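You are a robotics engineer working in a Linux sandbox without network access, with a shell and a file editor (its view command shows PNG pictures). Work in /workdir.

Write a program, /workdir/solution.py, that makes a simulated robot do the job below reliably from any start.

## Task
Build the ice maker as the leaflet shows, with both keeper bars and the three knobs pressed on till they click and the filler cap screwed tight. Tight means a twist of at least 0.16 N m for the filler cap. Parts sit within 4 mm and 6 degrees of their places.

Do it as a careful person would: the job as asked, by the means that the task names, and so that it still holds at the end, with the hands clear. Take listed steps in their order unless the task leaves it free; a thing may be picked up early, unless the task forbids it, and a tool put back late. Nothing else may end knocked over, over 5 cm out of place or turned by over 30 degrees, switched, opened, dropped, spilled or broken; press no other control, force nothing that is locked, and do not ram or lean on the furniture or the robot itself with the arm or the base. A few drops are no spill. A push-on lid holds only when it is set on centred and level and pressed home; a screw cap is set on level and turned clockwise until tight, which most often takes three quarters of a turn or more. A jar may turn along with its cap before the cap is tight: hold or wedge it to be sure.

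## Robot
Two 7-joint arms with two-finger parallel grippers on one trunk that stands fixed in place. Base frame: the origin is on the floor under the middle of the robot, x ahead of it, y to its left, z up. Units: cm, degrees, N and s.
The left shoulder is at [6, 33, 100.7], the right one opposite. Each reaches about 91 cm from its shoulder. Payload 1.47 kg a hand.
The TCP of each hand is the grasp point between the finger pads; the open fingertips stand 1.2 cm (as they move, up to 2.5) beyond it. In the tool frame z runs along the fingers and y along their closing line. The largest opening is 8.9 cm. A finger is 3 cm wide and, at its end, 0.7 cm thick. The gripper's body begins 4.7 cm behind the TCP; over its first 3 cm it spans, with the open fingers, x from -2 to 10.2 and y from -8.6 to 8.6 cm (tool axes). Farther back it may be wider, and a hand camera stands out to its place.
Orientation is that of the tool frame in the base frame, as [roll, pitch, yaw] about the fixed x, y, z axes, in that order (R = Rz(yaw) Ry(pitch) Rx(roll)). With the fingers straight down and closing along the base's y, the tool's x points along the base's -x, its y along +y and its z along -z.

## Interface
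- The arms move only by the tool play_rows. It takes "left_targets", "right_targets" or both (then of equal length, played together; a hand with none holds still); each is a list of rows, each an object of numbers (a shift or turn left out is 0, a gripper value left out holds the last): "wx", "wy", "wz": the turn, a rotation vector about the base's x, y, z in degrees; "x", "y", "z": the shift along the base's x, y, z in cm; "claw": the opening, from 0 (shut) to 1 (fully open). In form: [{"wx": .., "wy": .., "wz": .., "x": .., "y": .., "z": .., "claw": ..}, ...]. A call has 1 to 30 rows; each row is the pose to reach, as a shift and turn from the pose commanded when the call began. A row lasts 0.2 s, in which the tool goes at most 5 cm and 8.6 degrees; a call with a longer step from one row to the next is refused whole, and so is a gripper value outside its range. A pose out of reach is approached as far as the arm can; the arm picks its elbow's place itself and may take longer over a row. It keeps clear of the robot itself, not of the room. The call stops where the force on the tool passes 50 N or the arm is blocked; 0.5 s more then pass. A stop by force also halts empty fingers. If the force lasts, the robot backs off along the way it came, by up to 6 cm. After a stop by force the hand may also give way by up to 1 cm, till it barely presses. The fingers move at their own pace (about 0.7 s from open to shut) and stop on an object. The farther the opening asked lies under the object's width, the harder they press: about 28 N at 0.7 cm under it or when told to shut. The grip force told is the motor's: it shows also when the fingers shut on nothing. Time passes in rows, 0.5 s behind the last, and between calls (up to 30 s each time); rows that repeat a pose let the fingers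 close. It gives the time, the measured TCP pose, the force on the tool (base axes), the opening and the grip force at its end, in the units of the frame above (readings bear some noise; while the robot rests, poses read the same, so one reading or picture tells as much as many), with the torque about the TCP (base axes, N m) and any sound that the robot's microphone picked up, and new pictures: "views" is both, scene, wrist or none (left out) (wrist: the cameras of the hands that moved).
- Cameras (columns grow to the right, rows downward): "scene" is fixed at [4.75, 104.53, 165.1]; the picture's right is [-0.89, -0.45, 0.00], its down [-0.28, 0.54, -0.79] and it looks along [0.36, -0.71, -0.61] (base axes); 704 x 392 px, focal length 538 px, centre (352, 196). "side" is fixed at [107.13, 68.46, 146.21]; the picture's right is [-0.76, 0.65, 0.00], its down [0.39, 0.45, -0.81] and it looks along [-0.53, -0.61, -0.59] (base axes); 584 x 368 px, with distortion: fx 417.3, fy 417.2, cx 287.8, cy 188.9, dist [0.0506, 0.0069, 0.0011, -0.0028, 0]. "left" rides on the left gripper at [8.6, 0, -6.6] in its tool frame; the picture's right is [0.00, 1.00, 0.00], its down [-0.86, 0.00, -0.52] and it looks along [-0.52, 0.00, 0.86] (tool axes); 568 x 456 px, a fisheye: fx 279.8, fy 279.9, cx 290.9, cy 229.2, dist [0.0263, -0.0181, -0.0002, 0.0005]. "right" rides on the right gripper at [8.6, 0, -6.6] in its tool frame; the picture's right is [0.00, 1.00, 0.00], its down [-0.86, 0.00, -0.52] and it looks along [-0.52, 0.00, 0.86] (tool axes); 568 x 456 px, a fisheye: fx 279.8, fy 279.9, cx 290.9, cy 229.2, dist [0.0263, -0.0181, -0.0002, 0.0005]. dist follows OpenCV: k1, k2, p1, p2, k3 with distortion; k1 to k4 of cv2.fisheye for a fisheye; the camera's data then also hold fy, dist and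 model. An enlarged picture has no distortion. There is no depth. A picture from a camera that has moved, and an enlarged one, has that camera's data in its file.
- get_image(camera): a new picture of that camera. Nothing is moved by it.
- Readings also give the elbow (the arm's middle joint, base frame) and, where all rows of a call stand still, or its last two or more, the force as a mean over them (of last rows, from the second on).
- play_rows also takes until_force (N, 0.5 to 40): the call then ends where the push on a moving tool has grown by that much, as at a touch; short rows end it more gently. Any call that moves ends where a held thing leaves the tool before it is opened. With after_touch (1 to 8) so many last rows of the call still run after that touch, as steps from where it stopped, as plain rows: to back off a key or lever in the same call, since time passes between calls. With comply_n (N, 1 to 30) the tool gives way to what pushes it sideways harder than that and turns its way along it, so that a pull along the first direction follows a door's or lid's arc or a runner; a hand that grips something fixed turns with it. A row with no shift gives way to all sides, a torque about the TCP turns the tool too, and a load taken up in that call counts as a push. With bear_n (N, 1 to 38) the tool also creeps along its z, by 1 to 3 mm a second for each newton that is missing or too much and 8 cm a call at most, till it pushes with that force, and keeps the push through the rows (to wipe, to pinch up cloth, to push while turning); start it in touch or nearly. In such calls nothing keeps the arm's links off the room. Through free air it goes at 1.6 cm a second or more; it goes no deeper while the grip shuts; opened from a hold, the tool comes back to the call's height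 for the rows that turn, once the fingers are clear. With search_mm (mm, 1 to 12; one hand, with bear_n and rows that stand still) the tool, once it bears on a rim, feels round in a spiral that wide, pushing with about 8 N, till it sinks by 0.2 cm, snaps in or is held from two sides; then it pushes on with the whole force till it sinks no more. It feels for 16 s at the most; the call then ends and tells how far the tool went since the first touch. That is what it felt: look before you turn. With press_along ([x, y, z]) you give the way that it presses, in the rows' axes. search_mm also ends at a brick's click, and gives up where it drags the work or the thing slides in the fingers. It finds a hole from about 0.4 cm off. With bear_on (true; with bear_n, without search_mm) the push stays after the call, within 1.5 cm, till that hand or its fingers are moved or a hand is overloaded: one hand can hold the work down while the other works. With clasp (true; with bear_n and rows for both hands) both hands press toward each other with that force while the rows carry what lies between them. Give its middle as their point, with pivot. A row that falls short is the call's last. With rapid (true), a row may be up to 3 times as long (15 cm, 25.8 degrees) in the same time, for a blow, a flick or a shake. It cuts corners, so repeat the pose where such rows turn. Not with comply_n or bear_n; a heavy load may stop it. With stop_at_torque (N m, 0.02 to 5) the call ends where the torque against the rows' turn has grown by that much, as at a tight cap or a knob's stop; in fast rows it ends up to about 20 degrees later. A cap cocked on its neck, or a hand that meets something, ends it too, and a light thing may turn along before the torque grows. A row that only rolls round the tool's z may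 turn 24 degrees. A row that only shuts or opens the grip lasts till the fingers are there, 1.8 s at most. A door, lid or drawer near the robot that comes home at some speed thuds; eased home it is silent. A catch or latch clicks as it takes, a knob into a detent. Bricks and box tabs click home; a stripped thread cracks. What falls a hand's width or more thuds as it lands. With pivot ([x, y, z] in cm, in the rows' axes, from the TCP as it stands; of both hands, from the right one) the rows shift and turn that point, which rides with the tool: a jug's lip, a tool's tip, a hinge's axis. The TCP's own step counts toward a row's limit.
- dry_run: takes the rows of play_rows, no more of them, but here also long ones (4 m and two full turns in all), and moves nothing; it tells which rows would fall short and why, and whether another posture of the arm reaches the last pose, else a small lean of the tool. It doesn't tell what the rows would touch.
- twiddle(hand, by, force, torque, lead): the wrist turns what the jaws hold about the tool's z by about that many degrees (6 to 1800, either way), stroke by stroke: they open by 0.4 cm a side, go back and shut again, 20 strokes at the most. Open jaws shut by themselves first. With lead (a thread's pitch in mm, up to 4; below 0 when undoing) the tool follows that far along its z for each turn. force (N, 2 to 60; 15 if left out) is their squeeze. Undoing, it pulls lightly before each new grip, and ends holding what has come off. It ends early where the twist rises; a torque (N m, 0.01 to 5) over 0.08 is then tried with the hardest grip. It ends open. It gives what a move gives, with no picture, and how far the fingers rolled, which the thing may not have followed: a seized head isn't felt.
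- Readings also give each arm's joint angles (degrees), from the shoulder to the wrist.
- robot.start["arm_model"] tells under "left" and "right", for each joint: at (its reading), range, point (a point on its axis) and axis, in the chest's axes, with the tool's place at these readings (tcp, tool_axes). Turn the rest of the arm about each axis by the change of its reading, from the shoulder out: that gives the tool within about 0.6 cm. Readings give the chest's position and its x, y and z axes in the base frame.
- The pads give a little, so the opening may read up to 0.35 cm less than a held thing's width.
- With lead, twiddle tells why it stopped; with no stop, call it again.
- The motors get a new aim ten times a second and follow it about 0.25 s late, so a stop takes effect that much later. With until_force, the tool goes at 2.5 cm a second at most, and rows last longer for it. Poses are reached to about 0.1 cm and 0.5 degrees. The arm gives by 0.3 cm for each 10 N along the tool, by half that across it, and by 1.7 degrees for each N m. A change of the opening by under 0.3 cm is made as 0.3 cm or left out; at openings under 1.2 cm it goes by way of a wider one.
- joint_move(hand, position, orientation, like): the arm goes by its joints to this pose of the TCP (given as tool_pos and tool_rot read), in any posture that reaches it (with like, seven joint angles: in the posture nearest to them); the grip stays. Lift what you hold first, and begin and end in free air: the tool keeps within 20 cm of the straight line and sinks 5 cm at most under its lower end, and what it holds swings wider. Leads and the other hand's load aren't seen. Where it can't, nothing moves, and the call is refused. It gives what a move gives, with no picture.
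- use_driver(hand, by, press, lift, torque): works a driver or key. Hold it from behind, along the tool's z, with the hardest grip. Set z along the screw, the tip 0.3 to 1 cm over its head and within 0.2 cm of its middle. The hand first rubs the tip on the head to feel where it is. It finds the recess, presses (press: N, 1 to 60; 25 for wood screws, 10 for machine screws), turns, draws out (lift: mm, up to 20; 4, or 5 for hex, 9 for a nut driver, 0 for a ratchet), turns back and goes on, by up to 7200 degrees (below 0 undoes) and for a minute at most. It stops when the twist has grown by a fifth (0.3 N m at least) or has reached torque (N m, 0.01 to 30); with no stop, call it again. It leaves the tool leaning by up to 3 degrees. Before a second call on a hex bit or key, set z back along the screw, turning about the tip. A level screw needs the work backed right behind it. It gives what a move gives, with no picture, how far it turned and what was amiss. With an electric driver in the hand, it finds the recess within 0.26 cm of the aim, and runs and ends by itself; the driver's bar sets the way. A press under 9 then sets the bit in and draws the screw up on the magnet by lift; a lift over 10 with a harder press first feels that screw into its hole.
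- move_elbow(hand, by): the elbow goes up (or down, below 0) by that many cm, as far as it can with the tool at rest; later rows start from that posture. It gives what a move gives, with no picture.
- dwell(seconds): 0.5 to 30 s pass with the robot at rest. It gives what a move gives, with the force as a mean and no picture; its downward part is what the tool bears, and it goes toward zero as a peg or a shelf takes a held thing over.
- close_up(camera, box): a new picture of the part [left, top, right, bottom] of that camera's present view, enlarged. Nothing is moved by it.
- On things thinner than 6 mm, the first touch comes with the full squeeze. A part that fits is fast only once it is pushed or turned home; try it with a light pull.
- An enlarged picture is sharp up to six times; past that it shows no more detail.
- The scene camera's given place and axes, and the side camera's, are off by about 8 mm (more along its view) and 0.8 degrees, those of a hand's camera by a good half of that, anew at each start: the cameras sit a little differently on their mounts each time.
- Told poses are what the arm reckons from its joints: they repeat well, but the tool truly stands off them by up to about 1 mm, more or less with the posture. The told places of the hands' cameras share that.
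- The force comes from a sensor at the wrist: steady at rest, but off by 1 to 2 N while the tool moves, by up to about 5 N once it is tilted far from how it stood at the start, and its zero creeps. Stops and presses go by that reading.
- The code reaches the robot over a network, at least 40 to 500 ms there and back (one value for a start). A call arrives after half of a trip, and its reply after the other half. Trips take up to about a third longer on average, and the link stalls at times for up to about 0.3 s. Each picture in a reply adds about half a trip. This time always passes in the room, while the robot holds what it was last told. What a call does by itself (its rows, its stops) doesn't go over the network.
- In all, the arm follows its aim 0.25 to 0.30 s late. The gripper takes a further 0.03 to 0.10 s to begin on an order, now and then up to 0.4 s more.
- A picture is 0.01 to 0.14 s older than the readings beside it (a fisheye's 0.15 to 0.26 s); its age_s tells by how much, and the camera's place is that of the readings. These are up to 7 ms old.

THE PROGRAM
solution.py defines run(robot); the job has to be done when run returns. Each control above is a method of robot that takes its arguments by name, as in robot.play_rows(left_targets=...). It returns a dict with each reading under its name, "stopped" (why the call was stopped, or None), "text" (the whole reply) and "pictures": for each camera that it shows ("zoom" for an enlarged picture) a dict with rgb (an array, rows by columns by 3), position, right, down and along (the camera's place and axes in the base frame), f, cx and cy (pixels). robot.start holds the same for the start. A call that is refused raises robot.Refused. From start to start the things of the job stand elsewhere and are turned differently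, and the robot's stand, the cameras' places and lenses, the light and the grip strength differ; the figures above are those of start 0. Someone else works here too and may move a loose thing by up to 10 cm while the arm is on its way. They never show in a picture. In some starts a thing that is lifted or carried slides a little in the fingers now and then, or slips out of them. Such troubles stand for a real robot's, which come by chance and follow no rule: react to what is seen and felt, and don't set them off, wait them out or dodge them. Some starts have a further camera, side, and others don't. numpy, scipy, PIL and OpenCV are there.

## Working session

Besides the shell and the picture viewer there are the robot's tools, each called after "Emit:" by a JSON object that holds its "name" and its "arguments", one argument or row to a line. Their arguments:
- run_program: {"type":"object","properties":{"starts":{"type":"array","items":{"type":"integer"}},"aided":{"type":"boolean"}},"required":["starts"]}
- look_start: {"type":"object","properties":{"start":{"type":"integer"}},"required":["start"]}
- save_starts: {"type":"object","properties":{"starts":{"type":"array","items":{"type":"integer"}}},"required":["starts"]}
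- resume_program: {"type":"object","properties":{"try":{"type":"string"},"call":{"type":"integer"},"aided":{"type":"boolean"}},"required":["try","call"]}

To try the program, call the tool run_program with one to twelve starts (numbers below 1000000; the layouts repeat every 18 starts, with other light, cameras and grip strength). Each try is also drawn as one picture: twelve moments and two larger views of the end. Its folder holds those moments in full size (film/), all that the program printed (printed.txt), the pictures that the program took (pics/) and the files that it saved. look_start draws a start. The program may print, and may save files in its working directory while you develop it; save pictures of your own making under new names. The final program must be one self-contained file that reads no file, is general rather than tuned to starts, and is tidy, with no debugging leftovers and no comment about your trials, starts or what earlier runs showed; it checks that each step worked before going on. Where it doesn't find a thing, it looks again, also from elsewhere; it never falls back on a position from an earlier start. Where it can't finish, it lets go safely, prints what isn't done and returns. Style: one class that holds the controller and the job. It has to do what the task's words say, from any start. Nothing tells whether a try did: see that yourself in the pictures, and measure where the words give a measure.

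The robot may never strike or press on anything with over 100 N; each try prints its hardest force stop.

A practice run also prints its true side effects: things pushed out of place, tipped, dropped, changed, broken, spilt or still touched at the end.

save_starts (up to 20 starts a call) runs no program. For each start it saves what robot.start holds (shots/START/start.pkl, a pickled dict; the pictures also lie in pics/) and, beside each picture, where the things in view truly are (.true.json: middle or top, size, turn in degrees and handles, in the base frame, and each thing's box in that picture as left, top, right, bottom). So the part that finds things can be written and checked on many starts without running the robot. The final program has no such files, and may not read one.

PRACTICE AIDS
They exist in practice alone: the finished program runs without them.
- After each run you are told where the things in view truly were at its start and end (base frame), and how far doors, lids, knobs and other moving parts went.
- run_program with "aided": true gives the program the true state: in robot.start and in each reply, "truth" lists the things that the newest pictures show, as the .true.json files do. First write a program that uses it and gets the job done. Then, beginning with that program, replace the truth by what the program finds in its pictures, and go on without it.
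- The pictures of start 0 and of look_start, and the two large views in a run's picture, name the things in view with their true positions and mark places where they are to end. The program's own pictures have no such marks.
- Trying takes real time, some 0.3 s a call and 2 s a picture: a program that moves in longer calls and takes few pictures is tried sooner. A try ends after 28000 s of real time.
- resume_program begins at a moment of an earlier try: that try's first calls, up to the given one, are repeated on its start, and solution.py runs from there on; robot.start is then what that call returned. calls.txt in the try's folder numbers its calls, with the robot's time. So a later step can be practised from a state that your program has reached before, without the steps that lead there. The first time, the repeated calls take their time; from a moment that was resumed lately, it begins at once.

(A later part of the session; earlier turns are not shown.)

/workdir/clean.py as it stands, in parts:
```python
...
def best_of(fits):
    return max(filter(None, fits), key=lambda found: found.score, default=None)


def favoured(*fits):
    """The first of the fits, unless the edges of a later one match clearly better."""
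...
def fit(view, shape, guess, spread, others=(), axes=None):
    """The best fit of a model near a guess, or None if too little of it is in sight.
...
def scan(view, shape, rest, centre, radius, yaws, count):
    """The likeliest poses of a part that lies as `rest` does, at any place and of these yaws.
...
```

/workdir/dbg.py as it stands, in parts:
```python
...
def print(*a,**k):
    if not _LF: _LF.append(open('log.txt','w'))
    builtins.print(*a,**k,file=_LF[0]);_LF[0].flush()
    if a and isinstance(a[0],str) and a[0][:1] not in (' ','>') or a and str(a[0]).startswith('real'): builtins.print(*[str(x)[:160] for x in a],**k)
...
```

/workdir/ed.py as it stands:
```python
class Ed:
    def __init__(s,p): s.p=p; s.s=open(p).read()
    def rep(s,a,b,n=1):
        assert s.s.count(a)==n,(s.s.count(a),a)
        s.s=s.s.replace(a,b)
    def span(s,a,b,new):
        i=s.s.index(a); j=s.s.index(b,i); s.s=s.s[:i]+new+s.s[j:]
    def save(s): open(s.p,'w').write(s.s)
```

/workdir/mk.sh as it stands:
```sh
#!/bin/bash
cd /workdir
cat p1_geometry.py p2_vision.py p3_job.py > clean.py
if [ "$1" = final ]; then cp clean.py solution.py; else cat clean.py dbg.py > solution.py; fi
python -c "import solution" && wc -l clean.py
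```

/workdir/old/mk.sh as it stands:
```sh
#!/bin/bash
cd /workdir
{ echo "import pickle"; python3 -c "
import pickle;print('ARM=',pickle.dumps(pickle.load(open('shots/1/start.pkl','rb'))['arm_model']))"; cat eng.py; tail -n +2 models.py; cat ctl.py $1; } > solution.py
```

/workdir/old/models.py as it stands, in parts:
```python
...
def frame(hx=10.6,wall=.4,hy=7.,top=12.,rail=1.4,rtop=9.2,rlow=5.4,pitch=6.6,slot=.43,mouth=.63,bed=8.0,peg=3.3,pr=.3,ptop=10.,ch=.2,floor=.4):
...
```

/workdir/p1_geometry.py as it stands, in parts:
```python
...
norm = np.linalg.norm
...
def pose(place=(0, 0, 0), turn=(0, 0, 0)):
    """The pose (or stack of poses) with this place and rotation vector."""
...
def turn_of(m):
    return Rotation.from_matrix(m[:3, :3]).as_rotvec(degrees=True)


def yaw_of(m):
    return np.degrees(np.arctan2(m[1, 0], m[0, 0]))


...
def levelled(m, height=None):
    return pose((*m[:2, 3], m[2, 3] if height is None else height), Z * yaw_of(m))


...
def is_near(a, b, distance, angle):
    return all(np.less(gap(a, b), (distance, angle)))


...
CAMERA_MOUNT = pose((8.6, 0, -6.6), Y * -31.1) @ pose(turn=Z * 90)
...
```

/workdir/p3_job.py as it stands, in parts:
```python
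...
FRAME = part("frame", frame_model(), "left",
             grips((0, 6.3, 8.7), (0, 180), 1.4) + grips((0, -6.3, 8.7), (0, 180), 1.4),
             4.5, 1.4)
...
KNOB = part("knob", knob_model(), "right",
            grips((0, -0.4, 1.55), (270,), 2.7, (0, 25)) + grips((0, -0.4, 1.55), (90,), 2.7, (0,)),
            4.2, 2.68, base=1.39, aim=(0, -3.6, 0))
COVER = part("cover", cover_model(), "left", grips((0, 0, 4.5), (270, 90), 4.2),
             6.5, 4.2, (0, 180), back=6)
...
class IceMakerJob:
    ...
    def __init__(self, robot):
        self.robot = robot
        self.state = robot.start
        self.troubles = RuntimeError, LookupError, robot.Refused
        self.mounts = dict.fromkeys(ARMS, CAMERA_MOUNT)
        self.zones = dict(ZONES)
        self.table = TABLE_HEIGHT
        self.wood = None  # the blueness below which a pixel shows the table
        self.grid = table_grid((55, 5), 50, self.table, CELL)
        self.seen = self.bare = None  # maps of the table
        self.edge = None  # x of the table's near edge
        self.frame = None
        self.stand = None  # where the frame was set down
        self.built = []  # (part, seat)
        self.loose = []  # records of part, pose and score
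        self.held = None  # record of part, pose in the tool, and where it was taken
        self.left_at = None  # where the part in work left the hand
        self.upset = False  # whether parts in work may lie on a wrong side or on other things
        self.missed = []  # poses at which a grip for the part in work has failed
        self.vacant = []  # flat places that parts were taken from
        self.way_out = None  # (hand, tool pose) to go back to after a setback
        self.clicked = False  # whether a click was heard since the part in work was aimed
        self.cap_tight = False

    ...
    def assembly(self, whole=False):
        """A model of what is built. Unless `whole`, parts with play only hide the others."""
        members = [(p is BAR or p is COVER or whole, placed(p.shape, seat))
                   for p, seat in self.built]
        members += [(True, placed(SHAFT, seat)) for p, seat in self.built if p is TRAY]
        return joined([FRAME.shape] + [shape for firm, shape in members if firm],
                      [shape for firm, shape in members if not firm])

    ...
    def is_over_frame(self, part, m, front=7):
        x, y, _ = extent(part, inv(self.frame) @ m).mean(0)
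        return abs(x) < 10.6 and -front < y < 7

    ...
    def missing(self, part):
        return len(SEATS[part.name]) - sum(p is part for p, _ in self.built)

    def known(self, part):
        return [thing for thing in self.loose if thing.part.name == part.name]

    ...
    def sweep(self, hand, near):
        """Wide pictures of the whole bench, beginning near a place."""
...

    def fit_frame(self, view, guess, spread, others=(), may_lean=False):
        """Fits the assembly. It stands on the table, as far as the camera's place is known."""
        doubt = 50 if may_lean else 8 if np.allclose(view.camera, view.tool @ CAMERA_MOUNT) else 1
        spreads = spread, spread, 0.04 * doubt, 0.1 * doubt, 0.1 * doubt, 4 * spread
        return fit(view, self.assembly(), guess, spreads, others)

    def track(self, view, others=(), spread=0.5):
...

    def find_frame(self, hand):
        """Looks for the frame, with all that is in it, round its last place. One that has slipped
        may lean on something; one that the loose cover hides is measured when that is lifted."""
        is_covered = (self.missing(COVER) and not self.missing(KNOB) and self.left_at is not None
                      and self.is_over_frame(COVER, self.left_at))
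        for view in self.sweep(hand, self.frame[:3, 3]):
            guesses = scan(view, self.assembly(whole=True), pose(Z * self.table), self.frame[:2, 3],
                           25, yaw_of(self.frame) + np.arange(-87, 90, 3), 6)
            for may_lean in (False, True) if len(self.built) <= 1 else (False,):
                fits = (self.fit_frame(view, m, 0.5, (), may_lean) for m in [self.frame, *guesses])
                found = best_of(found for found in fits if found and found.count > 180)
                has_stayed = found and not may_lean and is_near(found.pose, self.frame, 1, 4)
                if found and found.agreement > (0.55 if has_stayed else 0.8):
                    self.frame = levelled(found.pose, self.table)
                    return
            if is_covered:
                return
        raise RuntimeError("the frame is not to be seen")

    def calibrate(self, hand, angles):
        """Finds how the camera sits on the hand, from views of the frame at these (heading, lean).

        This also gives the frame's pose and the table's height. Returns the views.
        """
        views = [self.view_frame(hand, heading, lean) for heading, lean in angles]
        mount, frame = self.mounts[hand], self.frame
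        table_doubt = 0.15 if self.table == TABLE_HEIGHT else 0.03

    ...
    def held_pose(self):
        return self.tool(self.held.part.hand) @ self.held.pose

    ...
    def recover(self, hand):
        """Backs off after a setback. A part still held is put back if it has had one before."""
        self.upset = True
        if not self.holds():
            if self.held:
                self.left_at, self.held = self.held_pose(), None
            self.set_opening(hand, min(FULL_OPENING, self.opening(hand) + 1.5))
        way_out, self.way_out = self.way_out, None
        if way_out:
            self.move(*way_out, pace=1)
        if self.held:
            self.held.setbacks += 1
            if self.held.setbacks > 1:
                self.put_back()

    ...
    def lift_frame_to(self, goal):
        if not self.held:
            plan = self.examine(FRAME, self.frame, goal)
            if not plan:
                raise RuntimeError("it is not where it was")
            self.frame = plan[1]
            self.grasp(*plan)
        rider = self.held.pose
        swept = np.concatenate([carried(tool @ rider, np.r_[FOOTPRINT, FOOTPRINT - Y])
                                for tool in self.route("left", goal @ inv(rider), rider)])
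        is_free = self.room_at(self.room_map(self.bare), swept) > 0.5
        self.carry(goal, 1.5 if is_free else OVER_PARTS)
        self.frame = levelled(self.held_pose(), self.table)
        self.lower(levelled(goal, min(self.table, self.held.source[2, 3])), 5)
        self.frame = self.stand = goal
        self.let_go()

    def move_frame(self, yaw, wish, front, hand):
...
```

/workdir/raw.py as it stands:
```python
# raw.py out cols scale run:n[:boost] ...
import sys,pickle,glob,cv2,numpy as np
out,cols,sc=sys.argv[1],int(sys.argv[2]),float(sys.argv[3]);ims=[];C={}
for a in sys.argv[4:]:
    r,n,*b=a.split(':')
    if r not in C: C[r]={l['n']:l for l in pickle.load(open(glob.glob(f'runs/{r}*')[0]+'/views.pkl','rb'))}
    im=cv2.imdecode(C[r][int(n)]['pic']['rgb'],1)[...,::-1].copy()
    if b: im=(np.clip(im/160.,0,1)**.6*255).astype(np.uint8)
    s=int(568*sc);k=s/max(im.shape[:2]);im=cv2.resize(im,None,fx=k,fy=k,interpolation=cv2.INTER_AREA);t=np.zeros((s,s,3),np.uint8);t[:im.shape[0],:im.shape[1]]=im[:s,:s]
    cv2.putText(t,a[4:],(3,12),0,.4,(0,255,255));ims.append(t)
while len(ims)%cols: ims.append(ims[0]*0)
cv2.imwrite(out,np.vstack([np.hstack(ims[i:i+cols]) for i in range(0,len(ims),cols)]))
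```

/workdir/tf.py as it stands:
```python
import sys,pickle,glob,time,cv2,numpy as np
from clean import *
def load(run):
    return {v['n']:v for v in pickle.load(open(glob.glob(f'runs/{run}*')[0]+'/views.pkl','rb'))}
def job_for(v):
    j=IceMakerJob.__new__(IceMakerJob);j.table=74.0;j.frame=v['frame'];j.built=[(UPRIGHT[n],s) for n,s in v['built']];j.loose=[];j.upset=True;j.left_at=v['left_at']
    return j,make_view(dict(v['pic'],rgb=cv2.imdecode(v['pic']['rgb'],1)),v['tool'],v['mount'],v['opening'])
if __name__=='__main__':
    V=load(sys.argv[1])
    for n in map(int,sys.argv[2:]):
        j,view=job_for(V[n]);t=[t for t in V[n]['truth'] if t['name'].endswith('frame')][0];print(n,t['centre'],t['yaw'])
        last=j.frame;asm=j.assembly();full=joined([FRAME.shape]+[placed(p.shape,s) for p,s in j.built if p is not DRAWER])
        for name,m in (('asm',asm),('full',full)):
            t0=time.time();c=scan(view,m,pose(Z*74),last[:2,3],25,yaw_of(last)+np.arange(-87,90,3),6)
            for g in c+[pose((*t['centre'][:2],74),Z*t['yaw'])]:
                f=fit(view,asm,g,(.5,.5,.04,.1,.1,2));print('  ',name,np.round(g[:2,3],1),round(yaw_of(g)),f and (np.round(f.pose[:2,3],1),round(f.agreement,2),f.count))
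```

View /tmp/a.png

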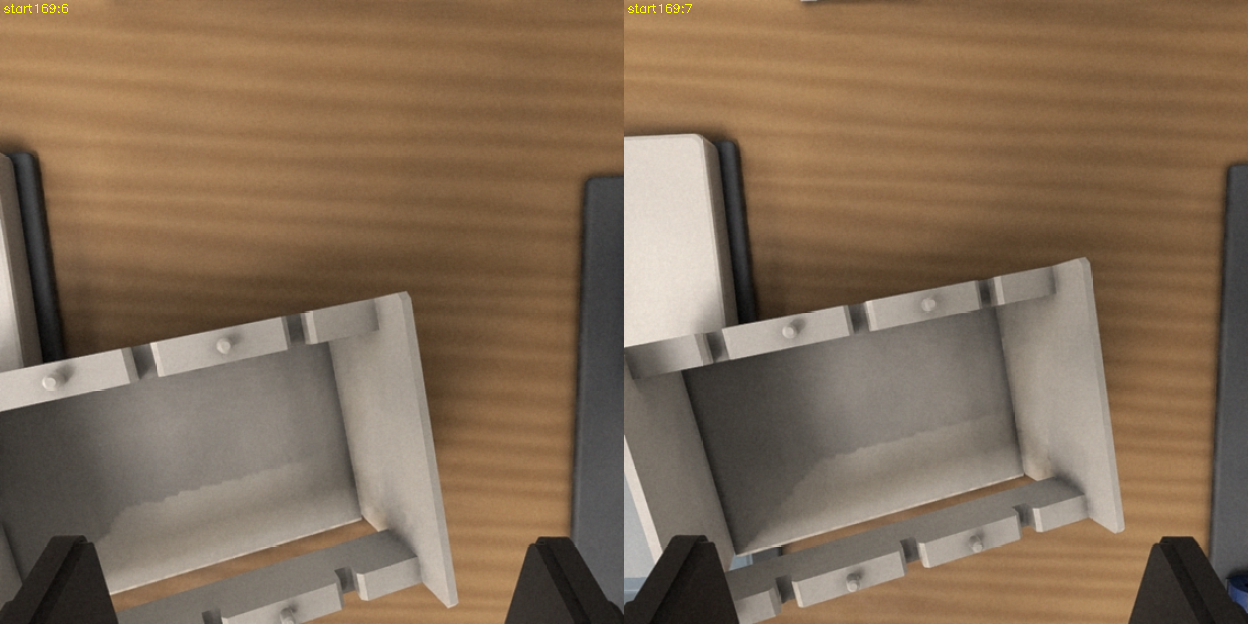

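```bash
cd /workdir && python - <<'E'
from ed import Ed
e=Ed('p3_job.py')
e.rep('''    def fit_frame(self, view, guess, spread, others=(), may_lean=False):
        """Fits the assembly. It stands on the table, as far as the camera's place is known."""
        doubt = 50 if may_lean else 8 if np.allclose(view.camera, view.tool @ CAMERA_MOUNT) else 1
        spreads = spread, spread, 0.04 * doubt, 0.1 * doubt, 0.1 * doubt, 4 * spread
        return fit(view, self.assembly(), guess, spreads, others)
''','''    def fit_frame(self, view, guess, spread=0.5, others=()):
        """Fits the assembly. It stands on the table, as far as the camera's place is known."""
        doubt = 8 if np.allclose(view.camera, view.tool @ CAMERA_MOUNT) else 1
        spreads = spread, spread, 0.04 * doubt, 0.1 * doubt, 0.1 * doubt, 4 * spread
        return fit(view, self.assembly(), levelled(guess, self.table), spreads, others)

    def fit_leaning_frame(self, view, guess):
        """Fits a frame that has slipped out of the hand and may stand partly on other things."""
        guess = levelled(guess, self.table + 1.2)
        return fit(view, self.assembly(), guess, (1.2, 1.2, 1, 9, 9, 3), axes=guess @ pose(8 * Z))
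''')
e.span('''    def find_frame(self, hand):''','''    def calibrate(self''','''    def find_frame(self, hand):
        """Looks for the frame, with all that is in it, round its last place. One that the loose
        cover hides is measured when that has been lifted."""
        def best_by(fitter):
            fits = (fitter(view, m) for m in [self.frame, *guesses])
            return best_of(found for found in fits if found and found.count > 180)

        is_covered = (self.missing(COVER) and not self.missing(KNOB) and self.left_at is not None
                      and self.is_over_frame(COVER, self.left_at))
        for view in self.sweep(hand, self.frame[:3, 3]):
            guesses = scan(view, self.assembly(whole=True), pose(Z * self.table), self.frame[:2, 3],
                           25, yaw_of(self.frame) + np.arange(-87, 90, 3), 6)
            found = best_by(self.fit_frame)
            leaning = self.has_slipped and best_by(self.fit_leaning_frame)
            if leaning and leaning.agreement > 0.8 and favoured(found, leaning) is leaning:
                self.frame = leaning.pose
                return
            if found and found.agreement > (0.55 if is_near(found.pose, self.frame, 1, 4) else 0.8):
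                self.frame = levelled(found.pose, self.table)
                return
            if is_covered:
                return
        raise RuntimeError("the frame is not to be seen")

''')
e.rep('''        self.stand = None  # where the frame was set down
''','''        self.stand = None  # where the frame was set down
        self.has_slipped = False  # whether the frame has left the hand since it was last set down
''')
e.rep('''            if self.held:
                self.left_at, self.held = self.held_pose(), None
''','''            if self.held and self.held.part is FRAME:
                self.frame, self.has_slipped = levelled(self.held_pose(), self.table), True
            if self.held:
                self.left_at, self.held = self.held_pose(), None
''')
e.rep('''        self.frame = self.stand = goal
''','''        self.frame = self.stand = goal
        self.has_slipped = False
''')
e.save()
E
grep -n -A5 "^def levelled" p1_geometry.py; grep -n "fit_frame" p3_job.py; ./mk.sh && cat > t169b.py <<'E'
from tf import *
def show(n,m): print(n,np.round(m[:3,3],2).tolist(),np.round(turn_of(pose(turn=Z*-yaw_of(m))@m),1).tolist(),round(float(yaw_of(m)),1))
for s in (169,170,160,163,166,167):
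    V=load(f'034_start{s}');seen=set()
    for n in sorted(V):
        v=V[n]
        if v['left_at'] is None or not v['wide'] or len(v['built']) in seen or norm(v['left_at'][2,3]-81)>1.5: continue
        seen.add(len(v['built']))
        j,view=job_for(v);j.has_slipped=True;j.frame=levelled(v['left_at'],74);j.sweep=lambda h,p:[view]
        t=[t for t in v['truth'] if t['name'].endswith('frame')];t0=time.time()
        try: j.find_frame('left');show((s,n),j.frame)
        except RuntimeError as x: print(s,n,x)
        print('      truth',t and (t[0]['centre'],t[0]['yaw'],t[0]['tilt']),'%.1fs'%(time.time()-t0))
E
python t169b.py
```

```text
66:def levelled(m, height=None):
67-    return pose((*m[:2, 3], m[2, 3] if height is None else height), Z * yaw_of(m))
68-
69-
70-def spun(m, yaw):
71-    """The pose turned about the upright through its own place."""
554:    def fit_frame(self, view, guess, spread=0.5, others=()):
567:        found = self.fit_frame(view, self.frame, spread, others)
585:            found = best_by(self.fit_frame)
1978 clean.py
(169, 6) [63.3, 10.68, 77.06] [0.7, 14.6, -0.1] -78.7
      truth ([63.7, 9.1, 82.5], -79.0, 15) 2.5s
(170, 5) [60.42, 3.67, 74.72] [2.9, -0.6, 0.0] -163.7
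      truth ([60.5, 3.5, 80.5], -164.0, 3) 2.2s
(170, 21) [55.44, 6.35, 74.0] [0.0, 0.0, 0.0] 15.4
      truth ([55.5, 6.2, 80.0], 15.0, 0) 2.4s
160 5 the frame is not to be seen
      truth ([50.9, -1.4, 80.5], -129.0, 2) 2.6s
(160, 22) [56.02, 1.71, 74.42] [0.7, -1.9, 0.0] -108.1
      truth ([55.9, 1.9, 80.4], -108.0, 2) 2.4s
(163, 5) [54.92, 13.7, 75.45] [0.3, 8.0, -0.0] -49.1
      truth ([55.6, 13.1, 81.5], -49.0, 9) 2.6s
(163, 16) [56.43, 16.03, 75.67] [1.2, 8.2, -0.1] -88.6
      truth ([56.3, 15.3, 81.6], -88.0, 8) 2.2s
(166, 5) [65.78, 24.46, 74.0] [0.0, 0.0, 0.0] -30.0
      truth ([65.8, 24.8, 81.9], -30.0, 12) 2.4s
(166, 18) [59.99, 3.98, 75.5] [0.3, -8.1, 0.0] -89.4
      truth ([60.0, 4.8, 81.4], -89.0, 8) 2.4s
(167, 5) [55.93, 1.53, 74.58] [-3.7, 0.2, 0.0] 2.6
      truth ([56.3, 1.7, 80.5], 2.0, 4) 3.0s
(167, 16) [55.58, 15.34, 74.62] [1.7, 1.8, -0.0] -47.5
      truth ([55.5, 15.1, 80.5], -47.0, 2) 2.4s
```

```bash
cd /workdir && cat > t169c.py <<'E'
from tf import *
def show(n,f): print(n,f and (np.round(f.pose[:3,3],2).tolist(),np.round(turn_of(pose(turn=Z*-yaw_of(f.pose))@f.pose),1).tolist(),round(float(yaw_of(f.pose)),1),'a%.2f n%d t%.2f s%.2f'%(f.agreement,f.count,f.tint,f.score)))
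for s,n in ((160,5),(166,5)):
    v=load(f'034_start{s}')[n];j,view=job_for(v);L=levelled(v['left_at'],74)
    G=scan(view,j.assembly(whole=True),pose(Z*74),L[:2,3],25,yaw_of(L)+np.arange(-87,90,3),6)
    for g in [L]+G[:2]:
        print(s,'guess',np.round(g[:3,3],1),round(yaw_of(g)));show('  level',j.fit_frame(view,g));show('  lean',j.fit_leaning_frame(view,g))
E
python t169c.py; for s in 160 166; do n=$(grep -n "^DROP" runs/034_start$s/log.txt | head -1 | cut -d: -f1); tail -n +$n runs/034_start$s/log.txt | grep -v "^   c" | head -14 | cut -c1-170; done; python raw.py /tmp/a.png 2 1.0 034_start160:5 034_start166:5
```

```text
160 guess [52.1 -1.8 74. ] 49
  level ([51.5, -0.75, 74.5], [-0.2, 1.1, 0.0], 51.0, 'a0.78 n620 t1.00 s1.01')
  lean ([51.61, -0.89, 74.48], [-1.5, 1.3, 0.0], 50.9, 'a0.82 n606 t1.00 s1.10')
160 guess [51.8 -0.3 74. ] 52
  level ([51.51, -0.74, 74.5], [-0.1, 1.0, 0.0], 51.0, 'a0.79 n621 t1.00 s1.05')
  lean ([51.49, -0.76, 74.52], [-0.1, 1.2, 0.0], 51.0, 'a0.77 n620 t1.00 s1.06')
160 guess [53.6  1.9 74. ] 52
  level ([53.38, 1.56, 74.41], [-0.1, 0.8, 0.0], 51.0, 'a0.53 n684 t1.00 s0.81')
  lean ([51.51, -0.74, 74.49], [-0.1, 1.0, 0.0], 51.0, 'a0.81 n621 t1.00 s1.05')
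166 guess [65.7 24.7 74. ] -30
  level ([65.78, 24.46, 74.1], [0.9, -0.0, 0.0], -30.0, 'a0.58 n626 t1.00 s0.86')
  lean ([66.01, 24.31, 76.13], [1.1, -0.5, 0.0], -30.0, 'a0.62 n539 t1.00 s0.91')
166 guess [69.4 22.5 74. ] -30
  level ([69.43, 22.36, 74.06], [0.9, 0.3, -0.0], -30.0, 'a0.53 n628 t1.00 s0.81')
  lean ([68.48, 22.91, 73.99], [0.9, 5.6, -0.0], -29.9, 'a0.53 n627 t1.00 s0.81')
166 guess [59.2 13.7 74. ] -30
  level ([59.53, 13.51, 74.28], [0.8, 0.4, -0.0], -30.0, 'a0.38 n731 t0.50 s0.51')
  lean ([59.45, 13.56, 74.88], [1.0, 1.2, -0.0], -30.0, 'a0.42 n703 t0.50 s0.57')
DROP frame at [52.1, -1.8, 74.0] 49 overlap -6.2
moving the frame: it slipped out (emulated)
> recover 
> find_frame 
    truth#5 []
    truth#6 []
> lift_frame_to [55.0, 8.0, 74.0, -90]
> examine frame [51.7, -0.9, 74.0, 51] [55.0, 8.0, 74.0, -90]
    truth#7 [('frame', [50.9, -1.4, 80.5], -129.0, 2)]
    fit#7 frame at [50.88, -0.73, 74.32] [-2.0, 0.6, 51.0] moved [-0.8, 0.15, 0.32] [-2.0, -0.3, 0.1] a0.86 n710 t1.00 kNone s1.14
  LOWER rest -0.12 rel [0.15, 0.04, -0.12]
> calibrate  
    truth#8 [('frame', [54.9, 8.5, 80.0], 90.0, 0)]
    truth#9 [('frame', [54.9, 8.5, 80.0], 90.0, 0)]
DROP frame at [65.7, 24.7, 74.0] -30 overlap -5.5
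moving the frame: it slipped out (emulated)
> recover 
> find_frame 
    truth#5 []
    truth#6 []
> lift_frame_to [59.5, 14.0, 74.0, -90]
> examine frame [66.2, 25.9, 74.0, -30] [59.5, 14.0, 74.0, -90]
    truth#7 [('frame', [65.8, 24.8, 81.9], -30.0, 12)]
    fit#7 frame at [65.67, 25.25, 74.86] [7.1, 2.4, -30.1] moved [-0.53, -0.66, 0.86] [7.4, 0.5, -0.2] a0.52 n567 t1.00 kNone s0.79
    truth#8 [('frame', [65.8, 24.8, 81.9], -30.0, 12)]
    fit#8 frame at [66.25, 25.75, 76.17] [11.7, 1.3, -30.2] moved [0.04, -0.16, 2.17] [11.5, -1.8, -0.4] a0.92 n548 t1.00 kNone s1.16
  LOWER rest 0.18 rel [-0.09, 0.07, 0.18]
> calibrate  
```

View /tmp/a.png

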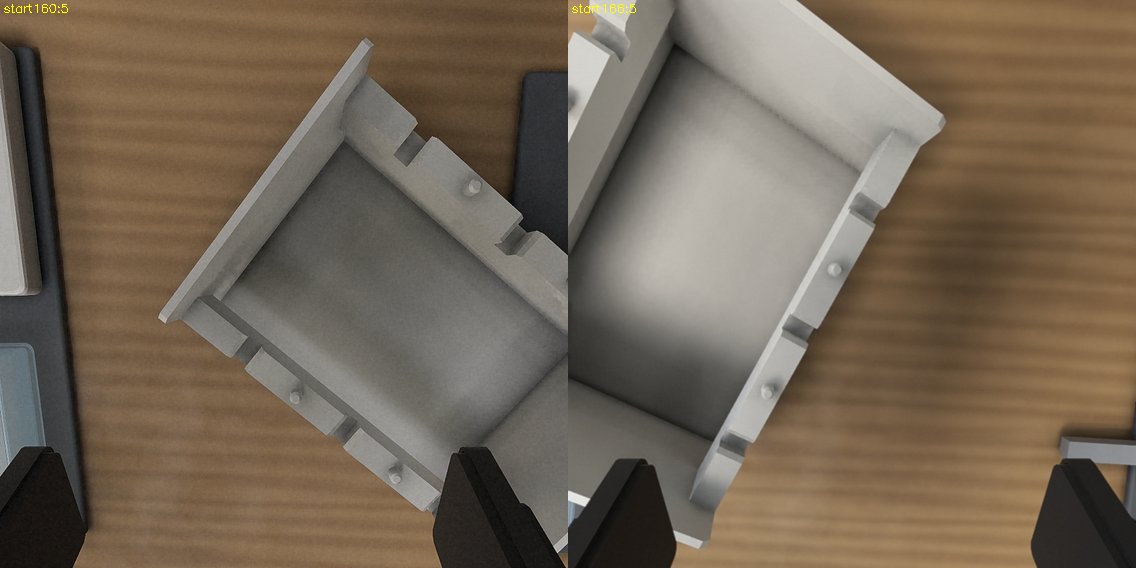

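```bash
cd /workdir && python - <<'E'
from ed import Ed
e=Ed('p3_job.py')
e.rep('''        guess = levelled(guess, self.table + 1.2)
        return fit(view, self.assembly(), guess, (1.2, 1.2, 1, 9, 9, 3), axes=guess @ pose(8 * Z))
''','''        top = levelled(guess, self.table + 9.2)
        return best_of(fit(view, self.assembly(), top @ pose(turn=tilt) @ pose(-8 * Z),
                           (1.2, 1.2, 1, 5, 5, 3), axes=top)
                       for tilt in (0 * X, 10 * X, -10 * X, 10 * Y, -10 * Y))
''')
e.rep('leaning.agreement > 0.8 and favoured(found, leaning) is leaning','leaning.agreement > 0.75 and favoured(found, leaning) is leaning')
e.save()
E
./mk.sh && python t169b.py
```

```text
1980 clean.py
(169, 6) [63.3, 10.67, 77.05] [0.7, 14.6, -0.1] -78.7
      truth ([63.7, 9.1, 82.5], -79.0, 15) 8.7s
(170, 5) [60.42, 3.67, 74.72] [2.9, -0.6, 0.0] -163.7
      truth ([60.5, 3.5, 80.5], -164.0, 3) 9.8s
(170, 21) [55.44, 6.35, 74.0] [0.0, 0.0, 0.0] 15.4
      truth ([55.5, 6.2, 80.0], 15.0, 0) 7.4s
(160, 5) [51.61, -0.89, 74.48] [-1.5, 1.3, 0.0] 50.9
      truth ([50.9, -1.4, 80.5], -129.0, 2) 9.5s
(160, 22) [56.02, 1.71, 74.42] [0.7, -1.9, 0.0] -108.1
      truth ([55.9, 1.9, 80.4], -108.0, 2) 8.4s
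(163, 5) [54.92, 13.7, 75.45] [0.3, 8.1, -0.0] -49.1
      truth ([55.6, 13.1, 81.5], -49.0, 9) 9.8s
(163, 16) [56.43, 16.04, 75.68] [1.2, 8.3, -0.1] -88.6
      truth ([56.3, 15.3, 81.6], -88.0, 8) 8.0s
(166, 5) [66.24, 25.87, 76.25] [10.8, 4.2, -0.4] -30.0
      truth ([65.8, 24.8, 81.9], -30.0, 12) 8.6s
(166, 18) [59.99, 3.98, 75.5] [0.2, -8.1, 0.0] -89.4
      truth ([60.0, 4.8, 81.4], -89.0, 8) 7.8s
(167, 5) [55.93, 1.53, 74.58] [-3.7, 0.2, 0.0] 2.6
      truth ([56.3, 1.7, 80.5], 2.0, 4) 10.2s
(167, 16) [55.58, 15.34, 74.62] [1.7, 1.7, -0.0] -47.5
      truth ([55.5, 15.1, 80.5], -47.0, 2) 7.5s
```

```bash
cd /workdir && cat mk.sh && ./mk.sh final && wc -l solution.py && awk 'length>100' solution.py | head && grep -n -i -E "dbg|debug|truth|imwrite|open\(|pickle|start [0-9]" solution.py | head; timeout 500 python mock.py 0 3 2>&1 | tail -20
```

```text
#!/bin/bash
cd /workdir
cat p1_geometry.py p2_vision.py p3_job.py > clean.py
if [ "$1" = final ]; then cp clean.py solution.py; else cat clean.py dbg.py > solution.py; fi
python -c "import solution" && wc -l clean.py
1980 clean.py
1980 solution.py
0 edge 39 F(60,8,-170) ok  9s
1 edge 36 F(64,7,-28) ok  9s
2 edge 32 F(51,11,82) ok  10s
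```

```bash
cd /workdir && diff old/solution_033.py solution.py
```

```text
830a831
>         self.has_slipped = False  # whether the frame has left the hand since it was last set down
1107,1108c1108,1109
<             if best.agreement < 0.75 and self.upset:
<                 best = favoured(best, tilted(guess, 0.8, 10), tilted(best.pose, 0.8, 10))
---
>         if best and self.upset and (best.agreement < 0.75 or part is FRAME):
>             best = favoured(best, tilted(guess, 0.8, 10), tilted(best.pose, 0.8, 10))
1208c1209
<     def fit_frame(self, view, guess, spread, others=()):
---
>     def fit_frame(self, view, guess, spread=0.5, others=()):
1212c1213,1220
<         return fit(view, self.assembly(), guess, spreads, others)
---
>         return fit(view, self.assembly(), levelled(guess, self.table), spreads, others)
> 
>     def fit_leaning_frame(self, view, guess):
>         """Fits a frame that has slipped out of the hand and may stand partly on other things."""
>         top = levelled(guess, self.table + 9.2)
>         return best_of(fit(view, self.assembly(), top @ pose(turn=tilt) @ pose(-8 * Z),
>                            (1.2, 1.2, 1, 5, 5, 3), axes=top)
>                        for tilt in (0 * X, 10 * X, -10 * X, 10 * Y, -10 * Y))
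1224a1233,1236
>         def best_by(fitter):
>             fits = (fitter(view, m) for m in [self.frame, *guesses])
>             return best_of(found for found in fits if found and found.count > 180)
> 
1230,1231c1242,1246
<             fits = filter(None, (self.fit_frame(view, m, 0.5) for m in [self.frame, *guesses]))
<             found = best_of(found for found in fits if found.count > 180)
---
>             found = best_by(self.fit_frame)
>             leaning = self.has_slipped and best_by(self.fit_leaning_frame)
>             if leaning and leaning.agreement > 0.75 and favoured(found, leaning) is leaning:
>                 self.frame = leaning.pose
>                 return
1665a1681,1682
>             if self.held and self.held.part is FRAME:
>                 self.frame, self.has_slipped = levelled(self.held_pose(), self.table), True
1741a1759
>         self.has_slipped = False
```

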